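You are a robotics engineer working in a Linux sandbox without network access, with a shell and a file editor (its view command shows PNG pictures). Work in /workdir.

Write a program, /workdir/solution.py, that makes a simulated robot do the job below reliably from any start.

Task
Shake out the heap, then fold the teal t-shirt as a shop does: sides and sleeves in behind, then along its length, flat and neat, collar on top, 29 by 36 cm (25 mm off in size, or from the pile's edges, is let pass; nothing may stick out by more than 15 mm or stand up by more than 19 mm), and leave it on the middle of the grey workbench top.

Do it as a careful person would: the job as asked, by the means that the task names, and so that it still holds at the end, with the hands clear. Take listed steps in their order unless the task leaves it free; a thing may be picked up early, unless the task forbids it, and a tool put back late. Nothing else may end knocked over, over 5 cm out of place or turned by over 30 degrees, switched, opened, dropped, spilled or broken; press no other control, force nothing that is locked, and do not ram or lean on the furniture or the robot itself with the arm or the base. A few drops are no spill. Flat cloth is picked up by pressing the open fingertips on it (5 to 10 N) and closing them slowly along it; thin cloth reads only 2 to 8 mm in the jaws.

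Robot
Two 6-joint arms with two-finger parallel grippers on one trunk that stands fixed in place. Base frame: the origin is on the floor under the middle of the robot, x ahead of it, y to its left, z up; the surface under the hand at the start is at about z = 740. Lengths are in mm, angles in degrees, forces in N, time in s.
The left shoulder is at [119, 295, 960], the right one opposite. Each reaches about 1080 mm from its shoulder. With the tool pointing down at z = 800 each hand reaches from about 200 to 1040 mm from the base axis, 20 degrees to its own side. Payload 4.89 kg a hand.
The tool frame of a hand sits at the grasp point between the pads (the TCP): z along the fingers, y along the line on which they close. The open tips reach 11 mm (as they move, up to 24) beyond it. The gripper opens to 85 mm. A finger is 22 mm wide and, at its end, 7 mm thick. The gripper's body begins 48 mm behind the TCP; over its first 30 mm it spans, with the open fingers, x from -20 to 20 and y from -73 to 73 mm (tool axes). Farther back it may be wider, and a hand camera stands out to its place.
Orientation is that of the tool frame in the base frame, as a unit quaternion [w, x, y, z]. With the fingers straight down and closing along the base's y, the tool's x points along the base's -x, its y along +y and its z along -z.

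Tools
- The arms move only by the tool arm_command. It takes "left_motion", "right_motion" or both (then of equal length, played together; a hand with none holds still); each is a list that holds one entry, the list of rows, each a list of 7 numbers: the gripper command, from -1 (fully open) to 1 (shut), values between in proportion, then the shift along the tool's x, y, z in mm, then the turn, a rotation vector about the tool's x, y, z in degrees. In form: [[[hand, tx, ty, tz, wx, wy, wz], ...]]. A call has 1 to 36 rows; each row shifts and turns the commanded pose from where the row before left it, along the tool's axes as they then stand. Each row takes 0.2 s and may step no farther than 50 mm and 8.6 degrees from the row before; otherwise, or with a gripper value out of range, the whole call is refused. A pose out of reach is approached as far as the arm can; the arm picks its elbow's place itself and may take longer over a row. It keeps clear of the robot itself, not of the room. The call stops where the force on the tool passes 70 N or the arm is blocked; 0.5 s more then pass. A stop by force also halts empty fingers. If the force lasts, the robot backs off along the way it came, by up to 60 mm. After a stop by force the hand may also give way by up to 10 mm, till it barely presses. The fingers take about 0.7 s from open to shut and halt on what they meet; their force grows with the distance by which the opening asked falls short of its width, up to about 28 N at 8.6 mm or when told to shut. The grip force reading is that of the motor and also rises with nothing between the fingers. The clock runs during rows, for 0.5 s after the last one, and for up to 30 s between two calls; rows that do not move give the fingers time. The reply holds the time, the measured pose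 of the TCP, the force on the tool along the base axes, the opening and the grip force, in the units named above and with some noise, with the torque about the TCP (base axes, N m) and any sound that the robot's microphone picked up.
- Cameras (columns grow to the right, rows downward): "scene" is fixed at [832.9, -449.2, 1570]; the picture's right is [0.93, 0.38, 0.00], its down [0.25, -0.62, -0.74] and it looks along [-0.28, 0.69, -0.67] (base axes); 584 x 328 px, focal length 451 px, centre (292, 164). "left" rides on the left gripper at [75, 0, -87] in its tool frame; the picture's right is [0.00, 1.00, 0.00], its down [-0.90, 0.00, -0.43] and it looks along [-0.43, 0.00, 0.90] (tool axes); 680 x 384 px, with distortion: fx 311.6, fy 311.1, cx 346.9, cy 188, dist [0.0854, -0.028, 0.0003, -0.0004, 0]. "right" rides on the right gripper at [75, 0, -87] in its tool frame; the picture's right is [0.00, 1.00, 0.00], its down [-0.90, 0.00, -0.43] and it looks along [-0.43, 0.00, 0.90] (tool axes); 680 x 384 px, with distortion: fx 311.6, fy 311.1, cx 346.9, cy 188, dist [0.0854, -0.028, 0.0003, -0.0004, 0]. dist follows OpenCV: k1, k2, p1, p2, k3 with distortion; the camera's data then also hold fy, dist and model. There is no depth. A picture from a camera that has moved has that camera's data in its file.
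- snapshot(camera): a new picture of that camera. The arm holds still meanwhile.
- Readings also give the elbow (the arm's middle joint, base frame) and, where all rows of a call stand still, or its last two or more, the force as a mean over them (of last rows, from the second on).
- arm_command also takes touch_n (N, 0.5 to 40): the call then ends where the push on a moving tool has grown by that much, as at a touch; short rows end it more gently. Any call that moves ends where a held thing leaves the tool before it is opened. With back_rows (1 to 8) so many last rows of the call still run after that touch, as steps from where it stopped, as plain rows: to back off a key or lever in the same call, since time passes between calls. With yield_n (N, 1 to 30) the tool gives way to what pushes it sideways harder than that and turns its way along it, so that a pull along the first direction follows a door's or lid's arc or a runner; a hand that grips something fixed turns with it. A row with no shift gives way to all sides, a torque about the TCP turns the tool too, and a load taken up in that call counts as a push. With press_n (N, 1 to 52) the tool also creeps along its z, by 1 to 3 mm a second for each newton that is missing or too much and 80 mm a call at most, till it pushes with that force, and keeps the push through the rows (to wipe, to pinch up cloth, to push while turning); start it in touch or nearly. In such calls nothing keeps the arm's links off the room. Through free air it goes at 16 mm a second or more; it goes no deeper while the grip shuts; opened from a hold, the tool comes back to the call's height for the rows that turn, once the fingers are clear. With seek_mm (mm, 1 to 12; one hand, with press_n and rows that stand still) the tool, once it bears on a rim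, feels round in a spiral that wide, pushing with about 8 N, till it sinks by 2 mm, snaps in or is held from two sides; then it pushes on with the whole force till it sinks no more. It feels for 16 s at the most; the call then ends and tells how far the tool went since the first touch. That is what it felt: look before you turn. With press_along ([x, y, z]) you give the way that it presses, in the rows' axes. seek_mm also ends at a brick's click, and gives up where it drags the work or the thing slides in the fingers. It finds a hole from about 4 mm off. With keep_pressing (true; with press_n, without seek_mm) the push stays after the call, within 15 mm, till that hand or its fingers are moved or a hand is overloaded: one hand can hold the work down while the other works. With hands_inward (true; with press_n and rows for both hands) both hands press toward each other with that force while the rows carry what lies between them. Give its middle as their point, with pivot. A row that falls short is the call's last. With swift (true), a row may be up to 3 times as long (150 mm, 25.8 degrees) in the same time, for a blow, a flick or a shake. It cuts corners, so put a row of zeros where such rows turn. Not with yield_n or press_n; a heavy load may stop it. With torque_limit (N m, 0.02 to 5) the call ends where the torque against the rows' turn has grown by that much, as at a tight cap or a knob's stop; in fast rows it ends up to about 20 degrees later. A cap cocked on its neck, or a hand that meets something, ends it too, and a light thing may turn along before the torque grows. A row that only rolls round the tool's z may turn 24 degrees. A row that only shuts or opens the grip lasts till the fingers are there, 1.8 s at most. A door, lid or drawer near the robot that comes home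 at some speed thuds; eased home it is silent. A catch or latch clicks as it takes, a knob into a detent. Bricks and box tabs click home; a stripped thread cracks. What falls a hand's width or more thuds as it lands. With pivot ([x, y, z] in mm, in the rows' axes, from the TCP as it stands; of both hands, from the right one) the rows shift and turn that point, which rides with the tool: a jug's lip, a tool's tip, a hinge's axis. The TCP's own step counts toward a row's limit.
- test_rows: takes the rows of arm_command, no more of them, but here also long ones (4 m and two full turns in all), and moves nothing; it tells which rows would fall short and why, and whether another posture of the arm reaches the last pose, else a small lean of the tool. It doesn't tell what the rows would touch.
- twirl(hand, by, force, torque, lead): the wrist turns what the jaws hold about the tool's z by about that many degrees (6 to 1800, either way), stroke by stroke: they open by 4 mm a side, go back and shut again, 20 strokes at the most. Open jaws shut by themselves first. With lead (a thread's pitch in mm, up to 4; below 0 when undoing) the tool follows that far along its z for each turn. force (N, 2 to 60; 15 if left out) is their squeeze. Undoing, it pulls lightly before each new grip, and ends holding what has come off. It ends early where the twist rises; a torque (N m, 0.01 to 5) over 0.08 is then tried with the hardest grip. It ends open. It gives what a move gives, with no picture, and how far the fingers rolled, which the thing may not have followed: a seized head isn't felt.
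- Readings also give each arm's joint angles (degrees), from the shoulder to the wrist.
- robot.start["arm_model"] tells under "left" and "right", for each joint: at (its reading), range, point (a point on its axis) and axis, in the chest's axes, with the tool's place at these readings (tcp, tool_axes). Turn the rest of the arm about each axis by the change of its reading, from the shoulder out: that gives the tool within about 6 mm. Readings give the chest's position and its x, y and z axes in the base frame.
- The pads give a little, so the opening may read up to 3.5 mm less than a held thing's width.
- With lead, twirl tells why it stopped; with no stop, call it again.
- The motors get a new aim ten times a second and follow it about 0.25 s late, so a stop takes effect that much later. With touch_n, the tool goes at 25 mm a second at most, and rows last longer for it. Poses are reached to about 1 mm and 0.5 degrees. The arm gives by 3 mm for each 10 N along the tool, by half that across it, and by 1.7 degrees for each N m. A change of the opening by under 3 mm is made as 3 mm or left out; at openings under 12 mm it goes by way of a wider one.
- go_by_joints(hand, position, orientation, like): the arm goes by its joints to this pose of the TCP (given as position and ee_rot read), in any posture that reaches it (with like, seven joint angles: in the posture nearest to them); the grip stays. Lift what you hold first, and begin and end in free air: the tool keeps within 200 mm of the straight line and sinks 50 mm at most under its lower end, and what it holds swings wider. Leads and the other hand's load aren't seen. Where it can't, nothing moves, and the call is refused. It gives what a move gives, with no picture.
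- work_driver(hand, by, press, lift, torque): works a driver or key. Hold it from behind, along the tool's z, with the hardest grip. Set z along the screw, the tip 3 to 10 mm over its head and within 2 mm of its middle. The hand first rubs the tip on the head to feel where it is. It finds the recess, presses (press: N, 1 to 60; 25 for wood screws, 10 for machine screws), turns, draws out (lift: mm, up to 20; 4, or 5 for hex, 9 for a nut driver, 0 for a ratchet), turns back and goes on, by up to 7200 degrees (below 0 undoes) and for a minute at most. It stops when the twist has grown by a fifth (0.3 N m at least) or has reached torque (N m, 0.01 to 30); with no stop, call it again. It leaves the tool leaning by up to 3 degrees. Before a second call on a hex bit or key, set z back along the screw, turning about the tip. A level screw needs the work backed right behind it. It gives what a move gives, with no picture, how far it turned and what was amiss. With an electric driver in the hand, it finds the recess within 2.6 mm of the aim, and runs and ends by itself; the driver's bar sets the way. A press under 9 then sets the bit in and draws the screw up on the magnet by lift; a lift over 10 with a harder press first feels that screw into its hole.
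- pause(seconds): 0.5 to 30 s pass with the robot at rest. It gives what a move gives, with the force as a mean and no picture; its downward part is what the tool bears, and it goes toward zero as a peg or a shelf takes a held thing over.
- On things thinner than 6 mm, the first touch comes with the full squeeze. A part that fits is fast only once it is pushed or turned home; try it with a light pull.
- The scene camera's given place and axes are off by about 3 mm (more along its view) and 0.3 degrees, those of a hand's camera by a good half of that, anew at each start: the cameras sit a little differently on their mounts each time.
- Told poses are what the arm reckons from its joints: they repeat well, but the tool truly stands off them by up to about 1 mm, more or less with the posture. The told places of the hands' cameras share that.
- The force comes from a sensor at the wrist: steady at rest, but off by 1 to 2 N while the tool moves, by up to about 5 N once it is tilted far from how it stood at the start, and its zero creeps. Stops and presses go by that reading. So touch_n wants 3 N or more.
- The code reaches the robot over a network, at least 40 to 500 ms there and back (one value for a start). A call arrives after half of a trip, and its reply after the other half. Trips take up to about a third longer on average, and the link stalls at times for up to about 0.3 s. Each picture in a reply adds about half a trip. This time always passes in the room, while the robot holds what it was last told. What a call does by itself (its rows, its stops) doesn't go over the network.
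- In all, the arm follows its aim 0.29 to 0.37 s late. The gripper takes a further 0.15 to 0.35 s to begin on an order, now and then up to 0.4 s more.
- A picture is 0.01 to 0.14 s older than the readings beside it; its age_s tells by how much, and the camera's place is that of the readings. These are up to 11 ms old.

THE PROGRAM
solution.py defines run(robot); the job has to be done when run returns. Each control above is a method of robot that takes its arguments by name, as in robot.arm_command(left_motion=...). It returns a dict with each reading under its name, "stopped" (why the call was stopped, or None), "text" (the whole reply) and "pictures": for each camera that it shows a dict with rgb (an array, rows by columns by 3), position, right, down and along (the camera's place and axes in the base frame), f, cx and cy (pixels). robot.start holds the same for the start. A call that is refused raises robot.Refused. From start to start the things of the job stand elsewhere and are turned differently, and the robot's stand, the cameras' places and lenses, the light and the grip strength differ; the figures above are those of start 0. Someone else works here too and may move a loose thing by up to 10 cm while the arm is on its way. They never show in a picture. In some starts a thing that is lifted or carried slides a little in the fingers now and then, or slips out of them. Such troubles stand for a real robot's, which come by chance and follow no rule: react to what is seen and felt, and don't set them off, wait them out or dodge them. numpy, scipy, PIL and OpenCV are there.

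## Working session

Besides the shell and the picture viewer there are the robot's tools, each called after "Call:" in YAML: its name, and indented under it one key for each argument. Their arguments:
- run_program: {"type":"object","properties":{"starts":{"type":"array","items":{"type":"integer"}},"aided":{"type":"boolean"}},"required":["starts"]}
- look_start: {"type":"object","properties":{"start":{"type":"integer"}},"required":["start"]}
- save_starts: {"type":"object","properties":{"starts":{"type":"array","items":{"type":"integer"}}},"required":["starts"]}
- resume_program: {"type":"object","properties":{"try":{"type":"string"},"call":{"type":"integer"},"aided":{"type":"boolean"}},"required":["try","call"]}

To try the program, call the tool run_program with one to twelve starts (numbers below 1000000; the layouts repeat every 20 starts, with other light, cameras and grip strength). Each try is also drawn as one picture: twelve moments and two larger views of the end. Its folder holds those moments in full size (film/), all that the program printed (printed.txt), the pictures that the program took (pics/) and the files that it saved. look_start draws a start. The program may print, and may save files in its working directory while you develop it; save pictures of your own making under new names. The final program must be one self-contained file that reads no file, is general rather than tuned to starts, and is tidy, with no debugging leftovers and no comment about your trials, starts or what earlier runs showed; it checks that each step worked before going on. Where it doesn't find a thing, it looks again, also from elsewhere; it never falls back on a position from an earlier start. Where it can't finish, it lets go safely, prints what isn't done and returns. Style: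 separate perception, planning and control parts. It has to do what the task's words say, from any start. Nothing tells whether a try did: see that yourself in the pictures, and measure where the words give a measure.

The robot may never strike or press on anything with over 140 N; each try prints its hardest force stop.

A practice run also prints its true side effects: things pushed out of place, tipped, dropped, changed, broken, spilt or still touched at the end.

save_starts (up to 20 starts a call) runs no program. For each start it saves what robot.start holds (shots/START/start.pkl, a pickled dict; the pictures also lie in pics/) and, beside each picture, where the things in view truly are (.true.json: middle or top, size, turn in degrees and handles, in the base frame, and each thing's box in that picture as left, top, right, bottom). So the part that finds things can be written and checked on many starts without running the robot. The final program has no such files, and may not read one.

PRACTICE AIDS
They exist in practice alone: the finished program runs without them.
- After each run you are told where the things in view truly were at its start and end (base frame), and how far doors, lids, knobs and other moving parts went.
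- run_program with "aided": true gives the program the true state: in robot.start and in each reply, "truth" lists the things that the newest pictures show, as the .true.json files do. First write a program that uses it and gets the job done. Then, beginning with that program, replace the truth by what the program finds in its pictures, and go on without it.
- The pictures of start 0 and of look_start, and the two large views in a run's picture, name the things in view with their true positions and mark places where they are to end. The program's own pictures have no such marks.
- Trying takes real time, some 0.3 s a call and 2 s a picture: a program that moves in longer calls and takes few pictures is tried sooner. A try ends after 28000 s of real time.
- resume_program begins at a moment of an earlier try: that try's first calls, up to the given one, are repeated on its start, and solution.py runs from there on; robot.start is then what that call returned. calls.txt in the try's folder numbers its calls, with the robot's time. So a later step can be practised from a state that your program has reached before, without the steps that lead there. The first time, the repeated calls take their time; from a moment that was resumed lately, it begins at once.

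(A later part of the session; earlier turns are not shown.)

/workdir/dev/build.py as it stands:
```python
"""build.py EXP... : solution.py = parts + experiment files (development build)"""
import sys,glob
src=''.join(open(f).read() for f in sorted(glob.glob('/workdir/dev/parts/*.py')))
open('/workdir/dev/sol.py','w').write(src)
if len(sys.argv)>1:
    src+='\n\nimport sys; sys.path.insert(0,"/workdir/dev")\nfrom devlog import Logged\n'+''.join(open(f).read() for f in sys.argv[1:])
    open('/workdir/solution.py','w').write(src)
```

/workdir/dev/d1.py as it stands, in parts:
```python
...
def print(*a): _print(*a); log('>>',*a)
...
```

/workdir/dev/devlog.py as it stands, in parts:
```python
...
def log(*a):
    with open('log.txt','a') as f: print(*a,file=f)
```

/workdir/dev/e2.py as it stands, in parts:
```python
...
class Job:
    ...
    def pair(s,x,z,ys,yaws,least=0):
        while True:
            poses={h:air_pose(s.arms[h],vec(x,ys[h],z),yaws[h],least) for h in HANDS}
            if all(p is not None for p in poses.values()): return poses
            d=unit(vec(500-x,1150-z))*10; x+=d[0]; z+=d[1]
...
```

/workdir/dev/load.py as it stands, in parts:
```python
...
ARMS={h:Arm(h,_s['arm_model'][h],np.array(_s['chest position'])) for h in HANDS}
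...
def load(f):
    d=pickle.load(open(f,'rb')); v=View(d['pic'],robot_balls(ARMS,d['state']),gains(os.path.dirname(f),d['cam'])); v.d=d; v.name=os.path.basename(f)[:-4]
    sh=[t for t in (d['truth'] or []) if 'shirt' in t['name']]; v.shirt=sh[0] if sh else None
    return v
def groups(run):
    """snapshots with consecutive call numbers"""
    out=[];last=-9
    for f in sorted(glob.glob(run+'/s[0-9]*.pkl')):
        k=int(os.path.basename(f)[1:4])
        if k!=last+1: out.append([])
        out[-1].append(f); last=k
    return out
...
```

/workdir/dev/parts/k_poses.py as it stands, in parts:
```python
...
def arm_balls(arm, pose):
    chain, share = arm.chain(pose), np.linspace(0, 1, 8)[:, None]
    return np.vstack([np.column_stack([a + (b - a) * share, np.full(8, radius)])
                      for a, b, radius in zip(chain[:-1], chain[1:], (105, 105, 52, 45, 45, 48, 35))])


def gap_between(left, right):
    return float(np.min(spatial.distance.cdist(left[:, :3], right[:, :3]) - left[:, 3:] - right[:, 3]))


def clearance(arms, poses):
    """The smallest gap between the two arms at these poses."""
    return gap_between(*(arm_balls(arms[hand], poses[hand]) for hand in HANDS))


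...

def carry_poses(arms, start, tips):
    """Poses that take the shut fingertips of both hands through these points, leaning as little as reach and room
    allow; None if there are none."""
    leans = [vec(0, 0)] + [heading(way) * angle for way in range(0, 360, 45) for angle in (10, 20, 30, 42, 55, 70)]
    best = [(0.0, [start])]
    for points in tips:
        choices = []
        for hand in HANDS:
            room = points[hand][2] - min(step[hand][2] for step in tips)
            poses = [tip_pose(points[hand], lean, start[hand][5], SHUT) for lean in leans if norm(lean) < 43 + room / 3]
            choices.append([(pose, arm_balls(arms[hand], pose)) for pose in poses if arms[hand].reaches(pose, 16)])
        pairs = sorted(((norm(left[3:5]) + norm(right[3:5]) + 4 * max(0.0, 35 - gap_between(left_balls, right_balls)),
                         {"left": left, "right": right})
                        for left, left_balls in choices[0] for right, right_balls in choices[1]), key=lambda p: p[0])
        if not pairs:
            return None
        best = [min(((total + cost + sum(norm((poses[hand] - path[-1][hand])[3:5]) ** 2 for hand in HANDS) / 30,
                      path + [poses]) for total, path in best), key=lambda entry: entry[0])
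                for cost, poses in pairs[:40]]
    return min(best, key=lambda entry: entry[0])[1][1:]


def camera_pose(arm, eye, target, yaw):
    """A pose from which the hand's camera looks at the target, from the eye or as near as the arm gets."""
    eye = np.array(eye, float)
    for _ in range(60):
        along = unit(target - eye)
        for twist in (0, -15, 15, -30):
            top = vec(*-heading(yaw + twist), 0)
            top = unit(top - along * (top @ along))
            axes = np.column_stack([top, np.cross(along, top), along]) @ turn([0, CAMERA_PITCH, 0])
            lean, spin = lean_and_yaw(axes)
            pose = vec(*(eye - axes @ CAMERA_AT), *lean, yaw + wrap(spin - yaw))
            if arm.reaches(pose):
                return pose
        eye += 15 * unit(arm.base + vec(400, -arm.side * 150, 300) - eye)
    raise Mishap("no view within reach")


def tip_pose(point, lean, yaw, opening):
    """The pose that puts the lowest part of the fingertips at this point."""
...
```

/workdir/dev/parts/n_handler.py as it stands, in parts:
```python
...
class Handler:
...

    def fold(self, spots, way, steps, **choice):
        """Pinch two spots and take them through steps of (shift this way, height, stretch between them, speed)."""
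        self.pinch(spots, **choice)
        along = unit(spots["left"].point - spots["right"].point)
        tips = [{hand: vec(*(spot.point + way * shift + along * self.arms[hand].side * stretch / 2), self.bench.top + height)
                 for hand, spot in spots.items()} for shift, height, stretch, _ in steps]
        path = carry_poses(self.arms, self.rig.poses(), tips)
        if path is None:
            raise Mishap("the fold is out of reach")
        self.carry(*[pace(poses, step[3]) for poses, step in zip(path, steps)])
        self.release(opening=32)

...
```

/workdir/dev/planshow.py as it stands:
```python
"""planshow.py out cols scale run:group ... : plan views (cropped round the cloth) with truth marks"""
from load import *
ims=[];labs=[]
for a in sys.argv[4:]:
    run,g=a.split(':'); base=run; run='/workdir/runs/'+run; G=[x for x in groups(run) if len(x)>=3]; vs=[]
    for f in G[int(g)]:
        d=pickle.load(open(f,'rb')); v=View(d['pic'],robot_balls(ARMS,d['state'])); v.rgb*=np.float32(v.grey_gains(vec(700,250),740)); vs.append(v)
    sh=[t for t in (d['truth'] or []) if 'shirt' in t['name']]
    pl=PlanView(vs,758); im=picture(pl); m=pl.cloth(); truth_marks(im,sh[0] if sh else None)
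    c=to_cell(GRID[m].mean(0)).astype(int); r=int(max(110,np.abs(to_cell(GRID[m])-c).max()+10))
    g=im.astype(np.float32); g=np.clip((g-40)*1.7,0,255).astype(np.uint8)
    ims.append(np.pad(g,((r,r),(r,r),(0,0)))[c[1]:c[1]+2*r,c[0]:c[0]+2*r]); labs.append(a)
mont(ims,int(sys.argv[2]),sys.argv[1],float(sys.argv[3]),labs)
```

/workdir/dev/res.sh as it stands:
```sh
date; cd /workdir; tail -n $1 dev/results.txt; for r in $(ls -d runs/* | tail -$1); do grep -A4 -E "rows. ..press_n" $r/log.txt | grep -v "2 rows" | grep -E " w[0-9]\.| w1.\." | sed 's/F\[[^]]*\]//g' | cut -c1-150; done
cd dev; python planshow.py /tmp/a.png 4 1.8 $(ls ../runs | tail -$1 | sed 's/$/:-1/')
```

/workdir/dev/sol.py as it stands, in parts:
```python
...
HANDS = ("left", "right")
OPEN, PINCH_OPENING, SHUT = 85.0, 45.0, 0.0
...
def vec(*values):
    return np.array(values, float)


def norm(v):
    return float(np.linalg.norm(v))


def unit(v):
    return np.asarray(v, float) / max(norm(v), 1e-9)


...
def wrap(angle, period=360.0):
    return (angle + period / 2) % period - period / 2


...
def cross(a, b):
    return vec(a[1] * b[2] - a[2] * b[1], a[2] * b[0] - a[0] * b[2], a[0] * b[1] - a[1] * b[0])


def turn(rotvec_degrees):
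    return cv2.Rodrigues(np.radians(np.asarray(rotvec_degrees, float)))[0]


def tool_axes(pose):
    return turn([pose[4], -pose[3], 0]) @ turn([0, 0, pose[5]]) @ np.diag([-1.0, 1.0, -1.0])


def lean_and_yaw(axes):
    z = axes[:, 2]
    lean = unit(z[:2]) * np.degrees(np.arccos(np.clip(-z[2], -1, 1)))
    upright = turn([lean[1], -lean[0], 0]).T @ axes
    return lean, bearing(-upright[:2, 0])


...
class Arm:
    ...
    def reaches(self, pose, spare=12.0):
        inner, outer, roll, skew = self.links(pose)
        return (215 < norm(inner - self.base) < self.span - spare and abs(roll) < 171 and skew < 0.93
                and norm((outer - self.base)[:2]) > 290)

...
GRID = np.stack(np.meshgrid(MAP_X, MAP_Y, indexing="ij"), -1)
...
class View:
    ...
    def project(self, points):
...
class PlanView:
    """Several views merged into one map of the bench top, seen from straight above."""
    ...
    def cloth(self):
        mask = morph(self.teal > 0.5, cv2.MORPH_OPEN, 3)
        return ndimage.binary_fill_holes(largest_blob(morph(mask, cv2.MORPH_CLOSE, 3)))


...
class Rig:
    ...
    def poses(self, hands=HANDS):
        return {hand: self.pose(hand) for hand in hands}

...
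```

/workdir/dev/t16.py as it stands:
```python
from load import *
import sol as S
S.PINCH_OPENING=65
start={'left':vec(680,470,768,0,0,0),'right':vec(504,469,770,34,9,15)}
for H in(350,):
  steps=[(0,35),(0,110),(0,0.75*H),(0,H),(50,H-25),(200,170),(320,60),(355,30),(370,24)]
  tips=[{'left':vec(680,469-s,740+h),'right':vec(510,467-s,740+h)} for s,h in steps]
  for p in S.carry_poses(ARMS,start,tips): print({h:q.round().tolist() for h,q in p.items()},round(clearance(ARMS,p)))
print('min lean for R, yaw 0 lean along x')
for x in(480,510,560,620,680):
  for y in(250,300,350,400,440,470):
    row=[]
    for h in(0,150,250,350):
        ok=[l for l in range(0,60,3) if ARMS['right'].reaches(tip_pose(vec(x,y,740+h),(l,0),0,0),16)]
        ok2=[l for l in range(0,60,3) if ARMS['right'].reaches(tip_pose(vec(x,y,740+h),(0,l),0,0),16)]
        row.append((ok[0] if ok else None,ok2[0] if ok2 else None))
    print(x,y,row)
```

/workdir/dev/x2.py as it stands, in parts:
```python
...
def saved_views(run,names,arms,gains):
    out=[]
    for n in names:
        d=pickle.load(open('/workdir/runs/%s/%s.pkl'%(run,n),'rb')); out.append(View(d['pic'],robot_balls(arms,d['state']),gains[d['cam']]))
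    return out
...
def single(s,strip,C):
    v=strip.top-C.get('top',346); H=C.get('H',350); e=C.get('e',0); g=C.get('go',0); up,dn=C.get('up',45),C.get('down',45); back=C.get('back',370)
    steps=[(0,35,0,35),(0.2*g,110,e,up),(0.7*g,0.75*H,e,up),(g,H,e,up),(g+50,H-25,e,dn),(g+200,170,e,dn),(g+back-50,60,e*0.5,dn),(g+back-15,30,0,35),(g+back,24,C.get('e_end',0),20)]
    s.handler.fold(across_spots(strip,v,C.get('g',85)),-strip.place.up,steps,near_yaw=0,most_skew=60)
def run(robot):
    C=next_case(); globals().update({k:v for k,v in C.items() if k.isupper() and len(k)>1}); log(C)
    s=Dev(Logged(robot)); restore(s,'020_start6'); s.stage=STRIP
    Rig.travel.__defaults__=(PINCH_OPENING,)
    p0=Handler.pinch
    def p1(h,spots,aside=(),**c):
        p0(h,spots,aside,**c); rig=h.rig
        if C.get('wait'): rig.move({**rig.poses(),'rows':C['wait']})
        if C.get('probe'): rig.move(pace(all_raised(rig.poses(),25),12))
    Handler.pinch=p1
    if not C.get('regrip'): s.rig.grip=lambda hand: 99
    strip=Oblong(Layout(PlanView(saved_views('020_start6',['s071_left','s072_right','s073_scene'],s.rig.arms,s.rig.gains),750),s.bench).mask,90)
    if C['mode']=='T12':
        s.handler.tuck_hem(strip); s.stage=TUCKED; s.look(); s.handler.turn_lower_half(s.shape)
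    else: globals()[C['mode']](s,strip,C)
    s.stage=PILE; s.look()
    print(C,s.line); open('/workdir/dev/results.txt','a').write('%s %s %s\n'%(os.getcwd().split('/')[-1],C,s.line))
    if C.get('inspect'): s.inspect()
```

View /tmp/a.png

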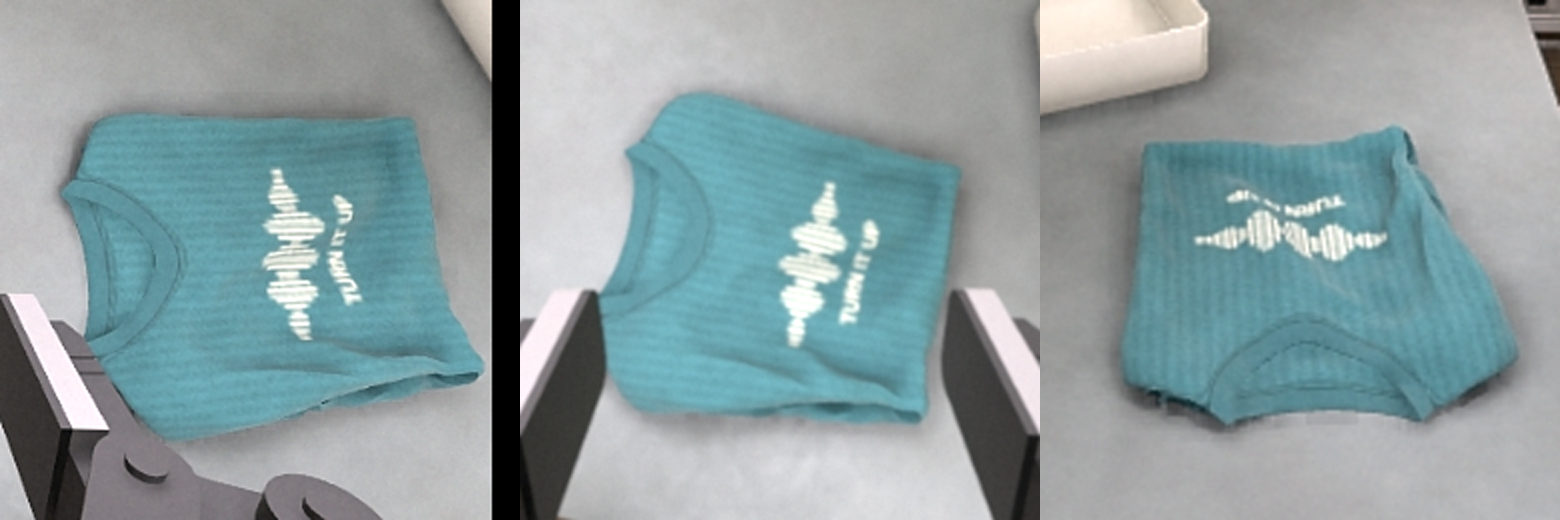

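```bash
cd /workdir/dev; python - <<'EOF'
s=open('parts/k_poses.py').read()
a=s.index('def carry_poses'); b=s.index('def camera_pose')
new='''def carry_poses(arms, start, tips, toes):
    """Poses that take the shut fingertips of both hands through these points, toed in by these angles; None if there
    are none. For reach and room they tilt about the line between them if they can, as that does not twist the cloth."""
    along = vec(*unit((tips[0]["left"] - tips[0]["right"])[:2]), 0)
    across = cross(vec(0, 0, 1), along)
    tilts = [vec(roll, twist) for roll in (0, 8, -8, 16, -16, 24, -24, 33, -33, 44, -44, 58, -58)
             for twist in (0, 8, -8, 18, -18, 32, -32)]
    best = [(0.0, vec(0, 0, 0, 0), [])]
    for points, toe in zip(tips, toes):
        choices = []
        for hand in HANDS:
            most = 43 + (points[hand][2] - min(step[hand][2] for step in tips)) / 3
            choices.append([])
            for tilt in tilts:
                lean, yaw = lean_and_yaw(turn(along * tilt[0]) @ turn(across * (tilt[1] + toe * arms[hand].side))
                                         @ tool_axes(start[hand]))
                pose = tip_pose(points[hand], lean, start[hand][5] + wrap(yaw - start[hand][5]), SHUT)
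                if norm(lean) < most and arms[hand].reaches(pose, 16):
                    choices[-1].append((np.abs(tilt) @ (1, 4), tilt, pose, arm_balls(arms[hand], pose)))
        pairs = sorted(((left[0] + right[0] + 6 * max(0.0, 32 - gap_between(left[3], right[3])),
                         np.append(left[1], right[1]), {"left": left[2], "right": right[2]})
                        for left, right in product(*choices)), key=lambda pair: pair[0])
        if not pairs:
            return None
        best = [min(((total + cost + norm(tilt - last) ** 2 / 30, tilt, path + [poses]) for total, last, path in best),
                    key=lambda entry: entry[0]) for cost, tilt, poses in pairs[:40]]
    return min(best, key=lambda entry: entry[0])[2]


'''
open('parts/k_poses.py','w').write(s[:a]+new+s[b:])
s=open('parts/n_handler.py').read()
s=s.replace("def fold(self, spots, way, steps, **choice):","def fold(self, spots, way, steps, toe=0.0, **choice):")
s=s.replace("path = carry_poses(self.arms, self.rig.poses(), tips)","path = carry_poses(self.arms, self.rig.poses(), tips, [toe * np.clip(step[1] / 100 - 0.3, 0, 1) for step in steps])")
open('parts/n_handler.py','w').write(s)
s=open('x2.py').read()
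s=s.replace("steps,near_yaw=0,most_skew=60)","steps,C.get('toe',0),near_yaw=0,most_skew=60)")
s=s.replace("def run(robot):","""_cp=carry_poses
def carry_poses(*a):
    p=_cp(*a)
    for q in p or []: log('   path',{h:r.round().astype(int).tolist() for h,r in q.items()},round(clearance(a[0],q)))
    return p
def run(robot):""")
open('x2.py','w').write(s)
s=open('t16.py').read()
s=s[:s.index("print('min lean")].replace("for H in(350,):","for H,toe in((350,0),(350,10)):").replace("S.carry_poses(ARMS,start,tips)","S.carry_poses(ARMS,start,tips,[toe*np.clip(h/100-.3,0,1) for s,h in steps])")
open('t16.py','w').write(s)
EOF
cat > queue.txt <<'EOF'
mode='single',g=85,e=-6,PINCH_OPENING=65
mode='single',g=85,e=-6,PINCH_OPENING=65,toe=12
EOF
python build.py d1.py x2.py; time python t16.py
```

```text
{'left': [680.0, 469.0, 799.0, 0.0, 0.0, 0.0], 'right': [497.0, 463.0, 801.0, 34.0, 9.0, 15.0]} 44
{'left': [680.0, 469.0, 874.0, 0.0, 0.0, 0.0], 'right': [497.0, 458.0, 875.0, 35.0, 23.0, 10.0]} 39
{'left': [680.0, 469.0, 1026.0, 0.0, 0.0, 0.0], 'right': [497.0, 453.0, 1024.0, 37.0, 38.0, 4.0]} 39
{'left': [680.0, 469.0, 1114.0, 0.0, 0.0, 0.0], 'right': [497.0, 451.0, 1108.0, 38.0, 47.0, 0.0]} 36
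{'left': [680.0, 419.0, 1089.0, 0.0, 0.0, 0.0], 'right': [497.0, 406.0, 1088.0, 35.0, 30.0, 7.0]} 32
{'left': [680.0, 269.0, 934.0, 0.0, 0.0, 0.0], 'right': [497.0, 261.0, 936.0, 34.0, 16.0, 13.0]} 70
{'left': [680.0, 149.0, 824.0, 0.0, 0.0, 0.0], 'right': [497.0, 143.0, 826.0, 34.0, 9.0, 15.0]} 68
{'left': [680.0, 114.0, 794.0, 0.0, 0.0, 0.0], 'right': [497.0, 108.0, 796.0, 34.0, 9.0, 15.0]} 68
{'left': [680.0, 99.0, 788.0, 0.0, 0.0, 0.0], 'right': [497.0, 93.0, 790.0, 34.0, 9.0, 15.0]} 68
{'left': [680.0, 469.0, 799.0, -0.0, -0.0, 0.0], 'right': [496.0, 461.0, 800.0, 35.0, 16.0, 13.0]} 52
{'left': [683.0, 466.0, 875.0, -8.0, 8.0, 1.0], 'right': [494.0, 457.0, 872.0, 44.0, 29.0, 6.0]} 36
{'left': [681.0, 466.0, 1027.0, -2.0, 8.0, 0.0], 'right': [496.0, 454.0, 1023.0, 39.0, 37.0, 4.0]} 35
{'left': [681.0, 462.0, 1113.0, -2.0, 16.0, 0.0], 'right': [496.0, 451.0, 1108.0, 41.0, 46.0, -0.0]} 34
{'left': [681.0, 419.0, 1089.0, -2.0, -0.0, 0.0], 'right': [496.0, 404.0, 1086.0, 39.0, 37.0, 4.0]} 33
{'left': [684.0, 269.0, 936.0, -10.0, -0.0, 0.0], 'right': [493.0, 261.0, 934.0, 44.0, 16.0, 13.0]} 35
{'left': [681.0, 149.0, 825.0, -3.0, -0.0, 0.0], 'right': [496.0, 143.0, 826.0, 37.0, 9.0, 15.0]} 79
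{'left': [680.0, 114.0, 794.0, 0.0, 0.0, 0.0], 'right': [497.0, 108.0, 796.0, 34.0, 9.0, 15.0]} 68
{'left': [680.0, 99.0, 788.0, 0.0, 0.0, 0.0], 'right': [497.0, 93.0, 790.0, 34.0, 9.0, 15.0]} 68
real	0m4.228s
user	0m3.561s
sys	0m0.122s
```

Call:
resume_program:
  try: "020_start6"
  call: 73
  aided: true

```text
start 6: the program ran to its end; ended at 193 s after 9 calls; force stops 0; side effects: none; picture: runs/023_start6/film.png
truly, at the start (base frame, mm): teal t-shirt middle [639.0, 335.0, 781.0], its own corners (two of the hem, then the upper outer ends) [[544.0, 322.0, 749.0], [647.0, 357.0, 741.0], [553.0, 228.0, 748.0], [564.0, 399.0, 741.0]], the middle of its top edge [745.0, 301.0, 744.0], 12% lying open; washing basket middle [839.0, -122.0, 775.0], turned -157.0 degrees
truly, at the end (base frame, mm): middle of the grey workbench top top [655.0, 310.0, 740.0], turned -90.0 degrees; teal t-shirt middle [585.0, 230.0, 752.0], its own corners (two of the hem, then the upper outer ends) [[465.0, 392.0, 751.0], [657.0, 412.0, 745.0], [592.0, 301.0, 745.0], [608.0, 324.0, 746.0]], the middle of its top edge [577.0, 398.0, 743.0], 28% lying open
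{'mode': 'single', 'g': 85, 'e': -6, 'PINCH_OPENING': 65} stage 5 widths [272, 282, 294, 310, 320] len 351 out 14 angle 93 mid [583. 245.] | true sides [291. 259. 297. 316.] top 785 hem from top [[-111.0, -22.0], [82.0, -12.0]] z [751. 745. 745. 746.]
```

Call:
resume_program:
  try: "020_start6"
  call: 73
  aided: true

```text
start 6: the program ran to its end; ended at 194 s after 9 calls; force stops 0; side effects: none; picture: runs/024_start6/film.png
truly, at the start (base frame, mm): teal t-shirt middle [639.0, 335.0, 781.0], its own corners (two of the hem, then the upper outer ends) [[544.0, 322.0, 749.0], [647.0, 357.0, 741.0], [553.0, 228.0, 748.0], [564.0, 399.0, 741.0]], the middle of its top edge [745.0, 301.0, 744.0], 12% lying open; washing basket middle [839.0, -122.0, 775.0], turned -157.0 degrees
truly, at the end (base frame, mm): middle of the grey workbench top top [655.0, 310.0, 740.0], turned -90.0 degrees; teal t-shirt middle [590.0, 230.0, 753.0], its own corners (two of the hem, then the upper outer ends) [[509.0, 400.0, 745.0], [660.0, 410.0, 745.0], [613.0, 290.0, 745.0], [622.0, 312.0, 756.0]], the middle of its top edge [572.0, 393.0, 745.0], 26% lying open
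{'mode': 'single', 'g': 85, 'e': -6, 'PINCH_OPENING': 65, 'toe': 12} stage 5 widths [264, 268, 280, 290, 292] len 350 out 9 angle 94 mid [587. 243.] | true sides [308. 256. 297. 282.] top 780 hem from top [[-66.0, -13.0], [85.0, -13.0]] z [745. 745. 745. 756.]
```

```bash
cd /workdir/dev; cat > pile.py <<'EOF'
"""pile.py out runs... : the last look of each run, left camera and scene camera cropped round the pile"""
from load import *
cols=[]
for run in sys.argv[2:]:
    run,g=(run+':-1').split(':')[:2]
    ims=[]; vs=[load(f) for f in [x for x in groups('/workdir/runs/'+run) if len(x)>=3][int(g)]]
    c=GRID[PlanView(vs,758).cloth()].mean(0); n=int(os.environ.get('PX',390))
    ax=np.linspace(240,-240,n); G=np.stack(np.meshgrid(c[0]+ax,c[1]+ax,indexing='ij'),-1); P=np.dstack([G,np.full((n,n),760)])
    best=max(vs[:2],key=lambda v:cv2.remap(v.free.astype(np.float32),v.project(P),None,cv2.INTER_LINEAR)[n//6:-n//6,n//6:-n//6].mean())
    for v in (best,vs[-1]):
        if v.on_hand: im=cv2.remap(v.rgb,v.project(P),None,cv2.INTER_CUBIC)
        else:
            p=v.project(np.array([*c,760.])).astype(int); r=int(260*v.focal[0]/norm(v.eye-(*c,760)))
            im=cv2.resize(np.pad(v.rgb,((r,r),(r,r),(0,0)))[p[1]:p[1]+2*r,p[0]:p[0]+2*r],(n,n),interpolation=cv2.INTER_CUBIC)
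        im=np.ascontiguousarray(np.clip((im[...,::-1]/np.median(im)*150-30),0,255).astype(np.uint8)); cv2.putText(im,run,(4,14),0,0.5,(0,255,255),1); ims.append(im)
    cols.append(np.vstack(ims))
k=int(os.environ.get('COLS',4)); cols+=[cols[0]*0]*(-len(cols)%k if len(cols)>k else 0)
cv2.imwrite(sys.argv[1],np.vstack([np.hstack(cols[i:i+k]) for i in range(0,len(cols),k)]))
EOF
sed -i 's#^cd dev.*#cd dev; python pile.py /tmp/a.png $(ls ../runs | tail -$1)#' res.sh; sh res.sh 2
```

```text
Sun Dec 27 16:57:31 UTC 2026
023_start6 {'mode': 'single', 'g': 85, 'e': -6, 'PINCH_OPENING': 65} stage 5 widths [272, 282, 294, 310, 320] len 351 out 14 angle 93 mid [583. 245.] | true sides [291. 259. 297. 316.] top 785 hem from top [[-111.0, -22.0], [82.0, -12.0]] z [751. 745. 745. 746.]
024_start6 {'mode': 'single', 'g': 85, 'e': -6, 'PINCH_OPENING': 65, 'toe': 12} stage 5 widths [264, 268, 280, 290, 292] len 350 out 9 angle 94 mid [587. 243.] | true sides [308. 256. 297. 282.] top 780 hem from top [[-66.0, -13.0], [85.0, -13.0]] z [745. 745. 745. 756.]
  #3 [  47 +29] t=179.9 (+3.2, 6 rows) {'press_n': 7} L [681, 470, 768]  w6.3 g26 R [505, 469, 769]  w6.6 g26 
  #3 [  35 +23] t=180.1 (+3.4, 6 rows) {'press_n': 7} L [680, 470, 768]  w6.3 g22 R [504, 468, 770]  w7.3 g29 
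```

View /tmp/a.png

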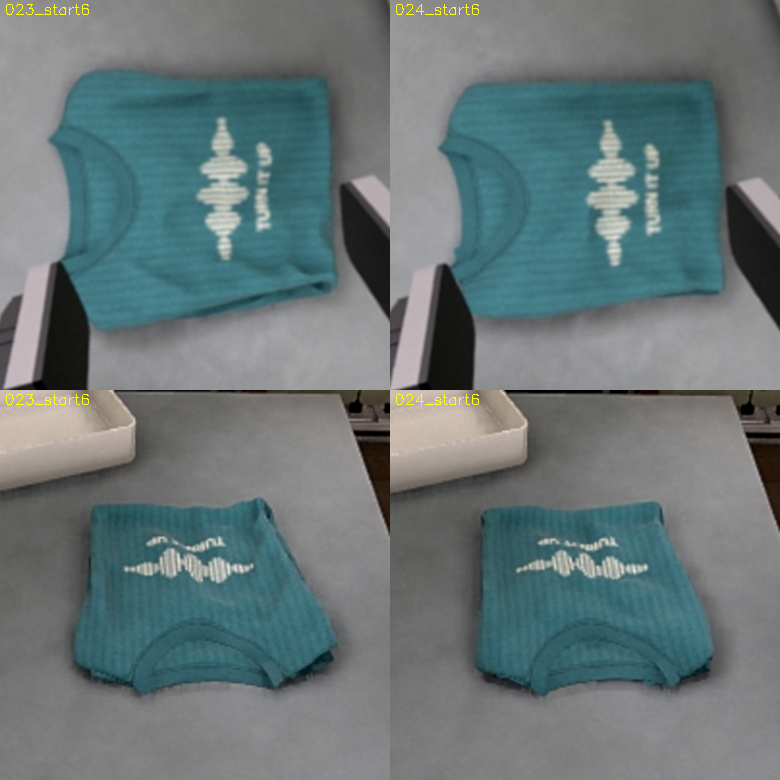

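```bash
cd /workdir/dev; cat > queue.txt <<'EOF'
mode='single',g=85,e=-2,PINCH_OPENING=65,toe=22,top=350
mode='single',g=100,e=-6,PINCH_OPENING=65,toe=22,top=350
mode='single',g=72,e=-2,PINCH_OPENING=65,toe=15,top=350
EOF
grep path ../runs/024_start6/log.txt; tail -c 300 ../solution.py
```

```text
   path {'left': [680, 469, 799, 0, 0, 0], 'right': [496, 462, 800, 35, 16, 12]} 52
   path {'left': [681, 469, 875, -9, 0, 0], 'right': [496, 456, 870, 47, 35, 2]} 38
   path {'left': [682, 469, 1028, -12, 0, 0], 'right': [498, 451, 1015, 47, 57, -8]} 38
   path {'left': [678, 469, 1115, -4, 0, 0], 'right': [498, 451, 1102, 47, 57, -8]} 33
   path {'left': [679, 419, 1090, -4, 0, 0], 'right': [498, 403, 1082, 43, 46, -1]} 38
   path {'left': [682, 269, 936, -12, 0, 0], 'right': [496, 260, 933, 47, 22, 9]} 47
   path {'left': [680, 149, 825, -3, 0, 0], 'right': [497, 145, 826, 38, 9, 15]} 78
   path {'left': [681, 114, 794, 0, 0, 0], 'right': [497, 110, 796, 34, 9, 15]} 67
   path {'left': [681, 99, 788, 0, 0, 0], 'right': [497, 95, 790, 34, 9, 15]} 67
tuck_hem(strip); s.stage=TUCKED; s.look(); s.handler.turn_lower_half(s.shape)
    else: globals()[C['mode']](s,strip,C)
    s.stage=PILE; s.look()
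    print(C,s.line); open('/workdir/dev/results.txt','a').write('%s %s %s\n'%(os.getcwd().split('/')[-1],C,s.line))
    if C.get('inspect'): s.inspect()
```

Call:
resume_program:
  try: "020_start6"
  call: 73
  aided: true

```text
start 6: the program ran to its end; ended at 194 s after 9 calls; force stops 0; side effects: none; picture: runs/025_start6/film.png
truly, at the start (base frame, mm): teal t-shirt middle [639.0, 335.0, 781.0], its own corners (two of the hem, then the upper outer ends) [[544.0, 322.0, 749.0], [647.0, 357.0, 741.0], [553.0, 228.0, 748.0], [564.0, 399.0, 741.0]], the middle of its top edge [745.0, 301.0, 744.0], 12% lying open; washing basket middle [839.0, -122.0, 775.0], turned -157.0 degrees
truly, at the end (base frame, mm): middle of the grey workbench top top [655.0, 310.0, 740.0], turned -90.0 degrees; teal t-shirt middle [589.0, 222.0, 753.0], its own corners (two of the hem, then the upper outer ends) [[505.0, 391.0, 744.0], [645.0, 394.0, 742.0], [606.0, 281.0, 745.0], [628.0, 299.0, 751.0]], the middle of its top edge [570.0, 393.0, 742.0], 27% lying open
{'mode': 'single', 'g': 85, 'e': -2, 'PINCH_OPENING': 65, 'toe': 22, 'top': 350} stage 5 widths [266, 266, 274, 288, 288] len 354 out 10 angle 96 mid [584. 238.] | true sides [308. 255. 303. 276.] top 780 hem from top [[-64.0, -17.0], [76.0, -27.0]] z [744. 742. 745. 751.]
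```

Call:
resume_program:
  try: "020_start6"
  call: 73
  aided: true

```text
start 6: the program ran to its end; ended at 195 s after 9 calls; force stops 0; side effects: none; picture: runs/026_start6/film.png
truly, at the start (base frame, mm): teal t-shirt middle [639.0, 335.0, 781.0], its own corners (two of the hem, then the upper outer ends) [[544.0, 322.0, 749.0], [647.0, 357.0, 741.0], [553.0, 228.0, 748.0], [564.0, 399.0, 741.0]], the middle of its top edge [745.0, 301.0, 744.0], 12% lying open; washing basket middle [839.0, -122.0, 775.0], turned -157.0 degrees
truly, at the end (base frame, mm): middle of the grey workbench top top [655.0, 310.0, 740.0], turned -90.0 degrees; teal t-shirt middle [584.0, 223.0, 753.0], its own corners (two of the hem, then the upper outer ends) [[461.0, 380.0, 751.0], [646.0, 395.0, 743.0], [596.0, 281.0, 745.0], [597.0, 317.0, 752.0]], the middle of its top edge [572.0, 389.0, 742.0], 27% lying open
{'mode': 'single', 'g': 100, 'e': -6, 'PINCH_OPENING': 65, 'toe': 22, 'top': 350} stage 5 widths [266, 273, 285, 300, 294] len 355 out 13 angle 96 mid [583. 237.] | true sides [298. 266. 306. 285.] top 783 hem from top [[-107.0, -23.0], [78.0, -26.0]] z [751. 743. 745. 752.]
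```

Call:
resume_program:
  try: "020_start6"
  call: 73
  aided: true

```text
start 6: the program ran to its end; ended at 195 s after 9 calls; force stops 0; side effects: none; picture: runs/027_start6/film.png
truly, at the start (base frame, mm): teal t-shirt middle [639.0, 335.0, 781.0], its own corners (two of the hem, then the upper outer ends) [[544.0, 322.0, 749.0], [647.0, 357.0, 741.0], [553.0, 228.0, 748.0], [564.0, 399.0, 741.0]], the middle of its top edge [745.0, 301.0, 744.0], 12% lying open; washing basket middle [839.0, -122.0, 775.0], turned -157.0 degrees
truly, at the end (base frame, mm): middle of the grey workbench top top [655.0, 310.0, 740.0], turned -90.0 degrees; teal t-shirt middle [585.0, 219.0, 754.0], its own corners (two of the hem, then the upper outer ends) [[473.0, 366.0, 747.0], [623.0, 381.0, 747.0], [601.0, 273.0, 745.0], [632.0, 299.0, 752.0]], the middle of its top edge [567.0, 391.0, 742.0], 27% lying open
{'mode': 'single', 'g': 72, 'e': -2, 'PINCH_OPENING': 65, 'toe': 15, 'top': 350} stage 5 widths [274, 276, 274, 288, 291] len 354 out 14 angle 95 mid [581. 238.] | true sides [316. 251. 313. 267.] top 783 hem from top [[-97.0, -41.0], [54.0, -38.0]] z [747. 747. 745. 752.]
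```

```bash
cd /workdir/dev; sh res.sh 3
```

```text
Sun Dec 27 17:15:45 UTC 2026
025_start6 {'mode': 'single', 'g': 85, 'e': -2, 'PINCH_OPENING': 65, 'toe': 22, 'top': 350} stage 5 widths [266, 266, 274, 288, 288] len 354 out 10 angle 96 mid [584. 238.] | true sides [308. 255. 303. 276.] top 780 hem from top [[-64.0, -17.0], [76.0, -27.0]] z [744. 742. 745. 751.]
026_start6 {'mode': 'single', 'g': 100, 'e': -6, 'PINCH_OPENING': 65, 'toe': 22, 'top': 350} stage 5 widths [266, 273, 285, 300, 294] len 355 out 13 angle 96 mid [583. 237.] | true sides [298. 266. 306. 285.] top 783 hem from top [[-107.0, -23.0], [78.0, -26.0]] z [751. 743. 745. 752.]
027_start6 {'mode': 'single', 'g': 72, 'e': -2, 'PINCH_OPENING': 65, 'toe': 15, 'top': 350} stage 5 widths [274, 276, 274, 288, 291] len 354 out 14 angle 95 mid [581. 238.] | true sides [316. 251. 313. 267.] top 783 hem from top [[-97.0, -41.0], [54.0, -38.0]] z [747. 747. 745. 752.]
  #3 [  43 +27] t=179.7 (+2.9, 6 rows) {'press_n': 7} L [680, 466, 769]  w7.7 g23 R [504, 465, 770]  w6.6 g31 
  #3 [  51 +34] t=180.1 (+3.4, 6 rows) {'press_n': 7} L [694, 464, 769]  w7.7 g28 R [490, 464, 770]  w8.0 g28 
  #3 [  53 +36] t=181.9 (+3.3, 6 rows) {'press_n': 7} L [667, 465, 769]  w7.7 g26 R [519, 464, 770]  w5.9 g19 
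```

View /tmp/a.png

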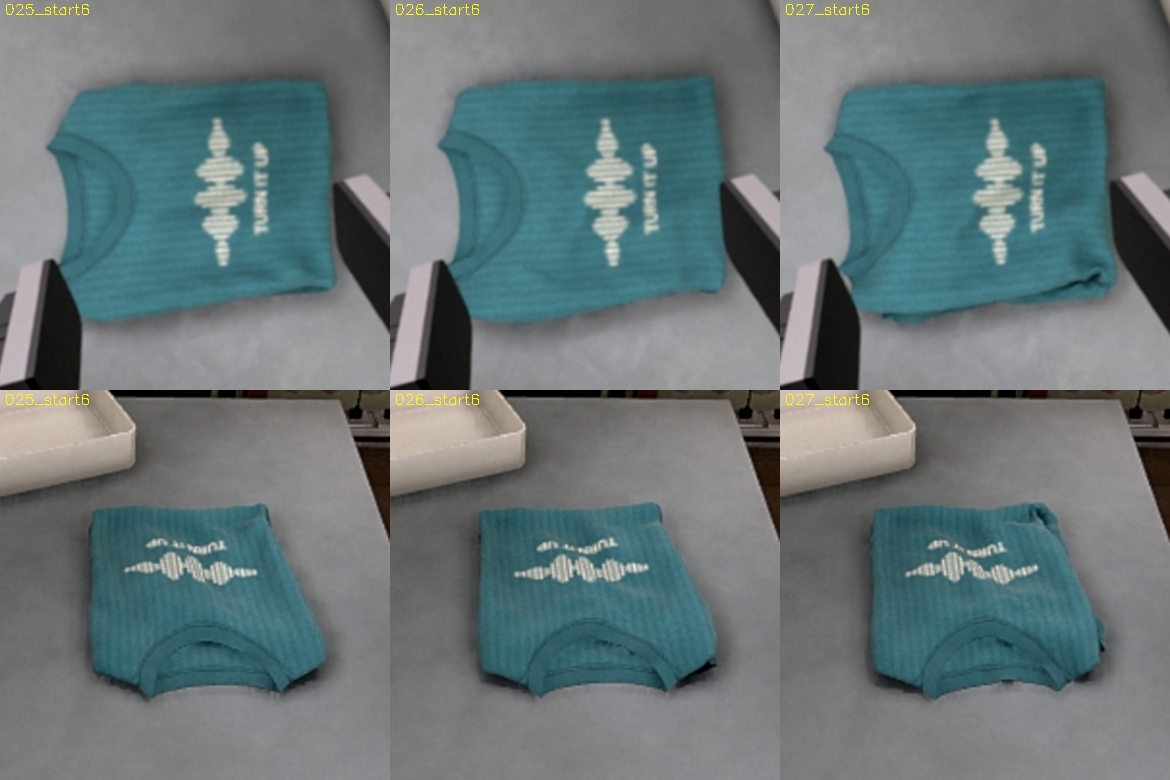

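```bash
cd /workdir/dev; R=/workdir/runs; python hmap.py /tmp/a.png $R/024_start6/s00[789]*.pkl , $R/025_start6/s00[789]*.pkl , $R/026_start6/s00[789]*.pkl; python - <<'EOF'
import pickle
d=pickle.load(open('/workdir/runs/025_start6/s009_scene.pkl','rb'))
for t in d['truth']: print(t)
EOF
```

```text
780.0 [ 7.  19.  25.  28.  34.  53.5]
780.0 [ 5.5 20.5 25.  29.5 35.5 46. ]
783.0 [ 7.  19.  23.5 29.5 37.  44.5]
{'name': 'middle of the grey workbench top', 'top': [655.0, 310.0, 740.0], 'size': [700.0, 700.0], 'yaw': -90.0}
{'name': 'teal t-shirt', 'centre': [589.0, 222.0, 753.0], 'corners': [[469.0, 70.0, 766.0], [724.0, 77.0, 756.0], [715.0, 380.0, 744.0], [439.0, 377.0, 763.0]], 'top_z': 780.0, 'own_corners': [[505.0, 391.0, 744.0], [645.0, 394.0, 742.0], [606.0, 281.0, 745.0], [628.0, 299.0, 751.0]], 'lies_open': 0.27, 'neck': [570.0, 393.0, 742.0]}
```

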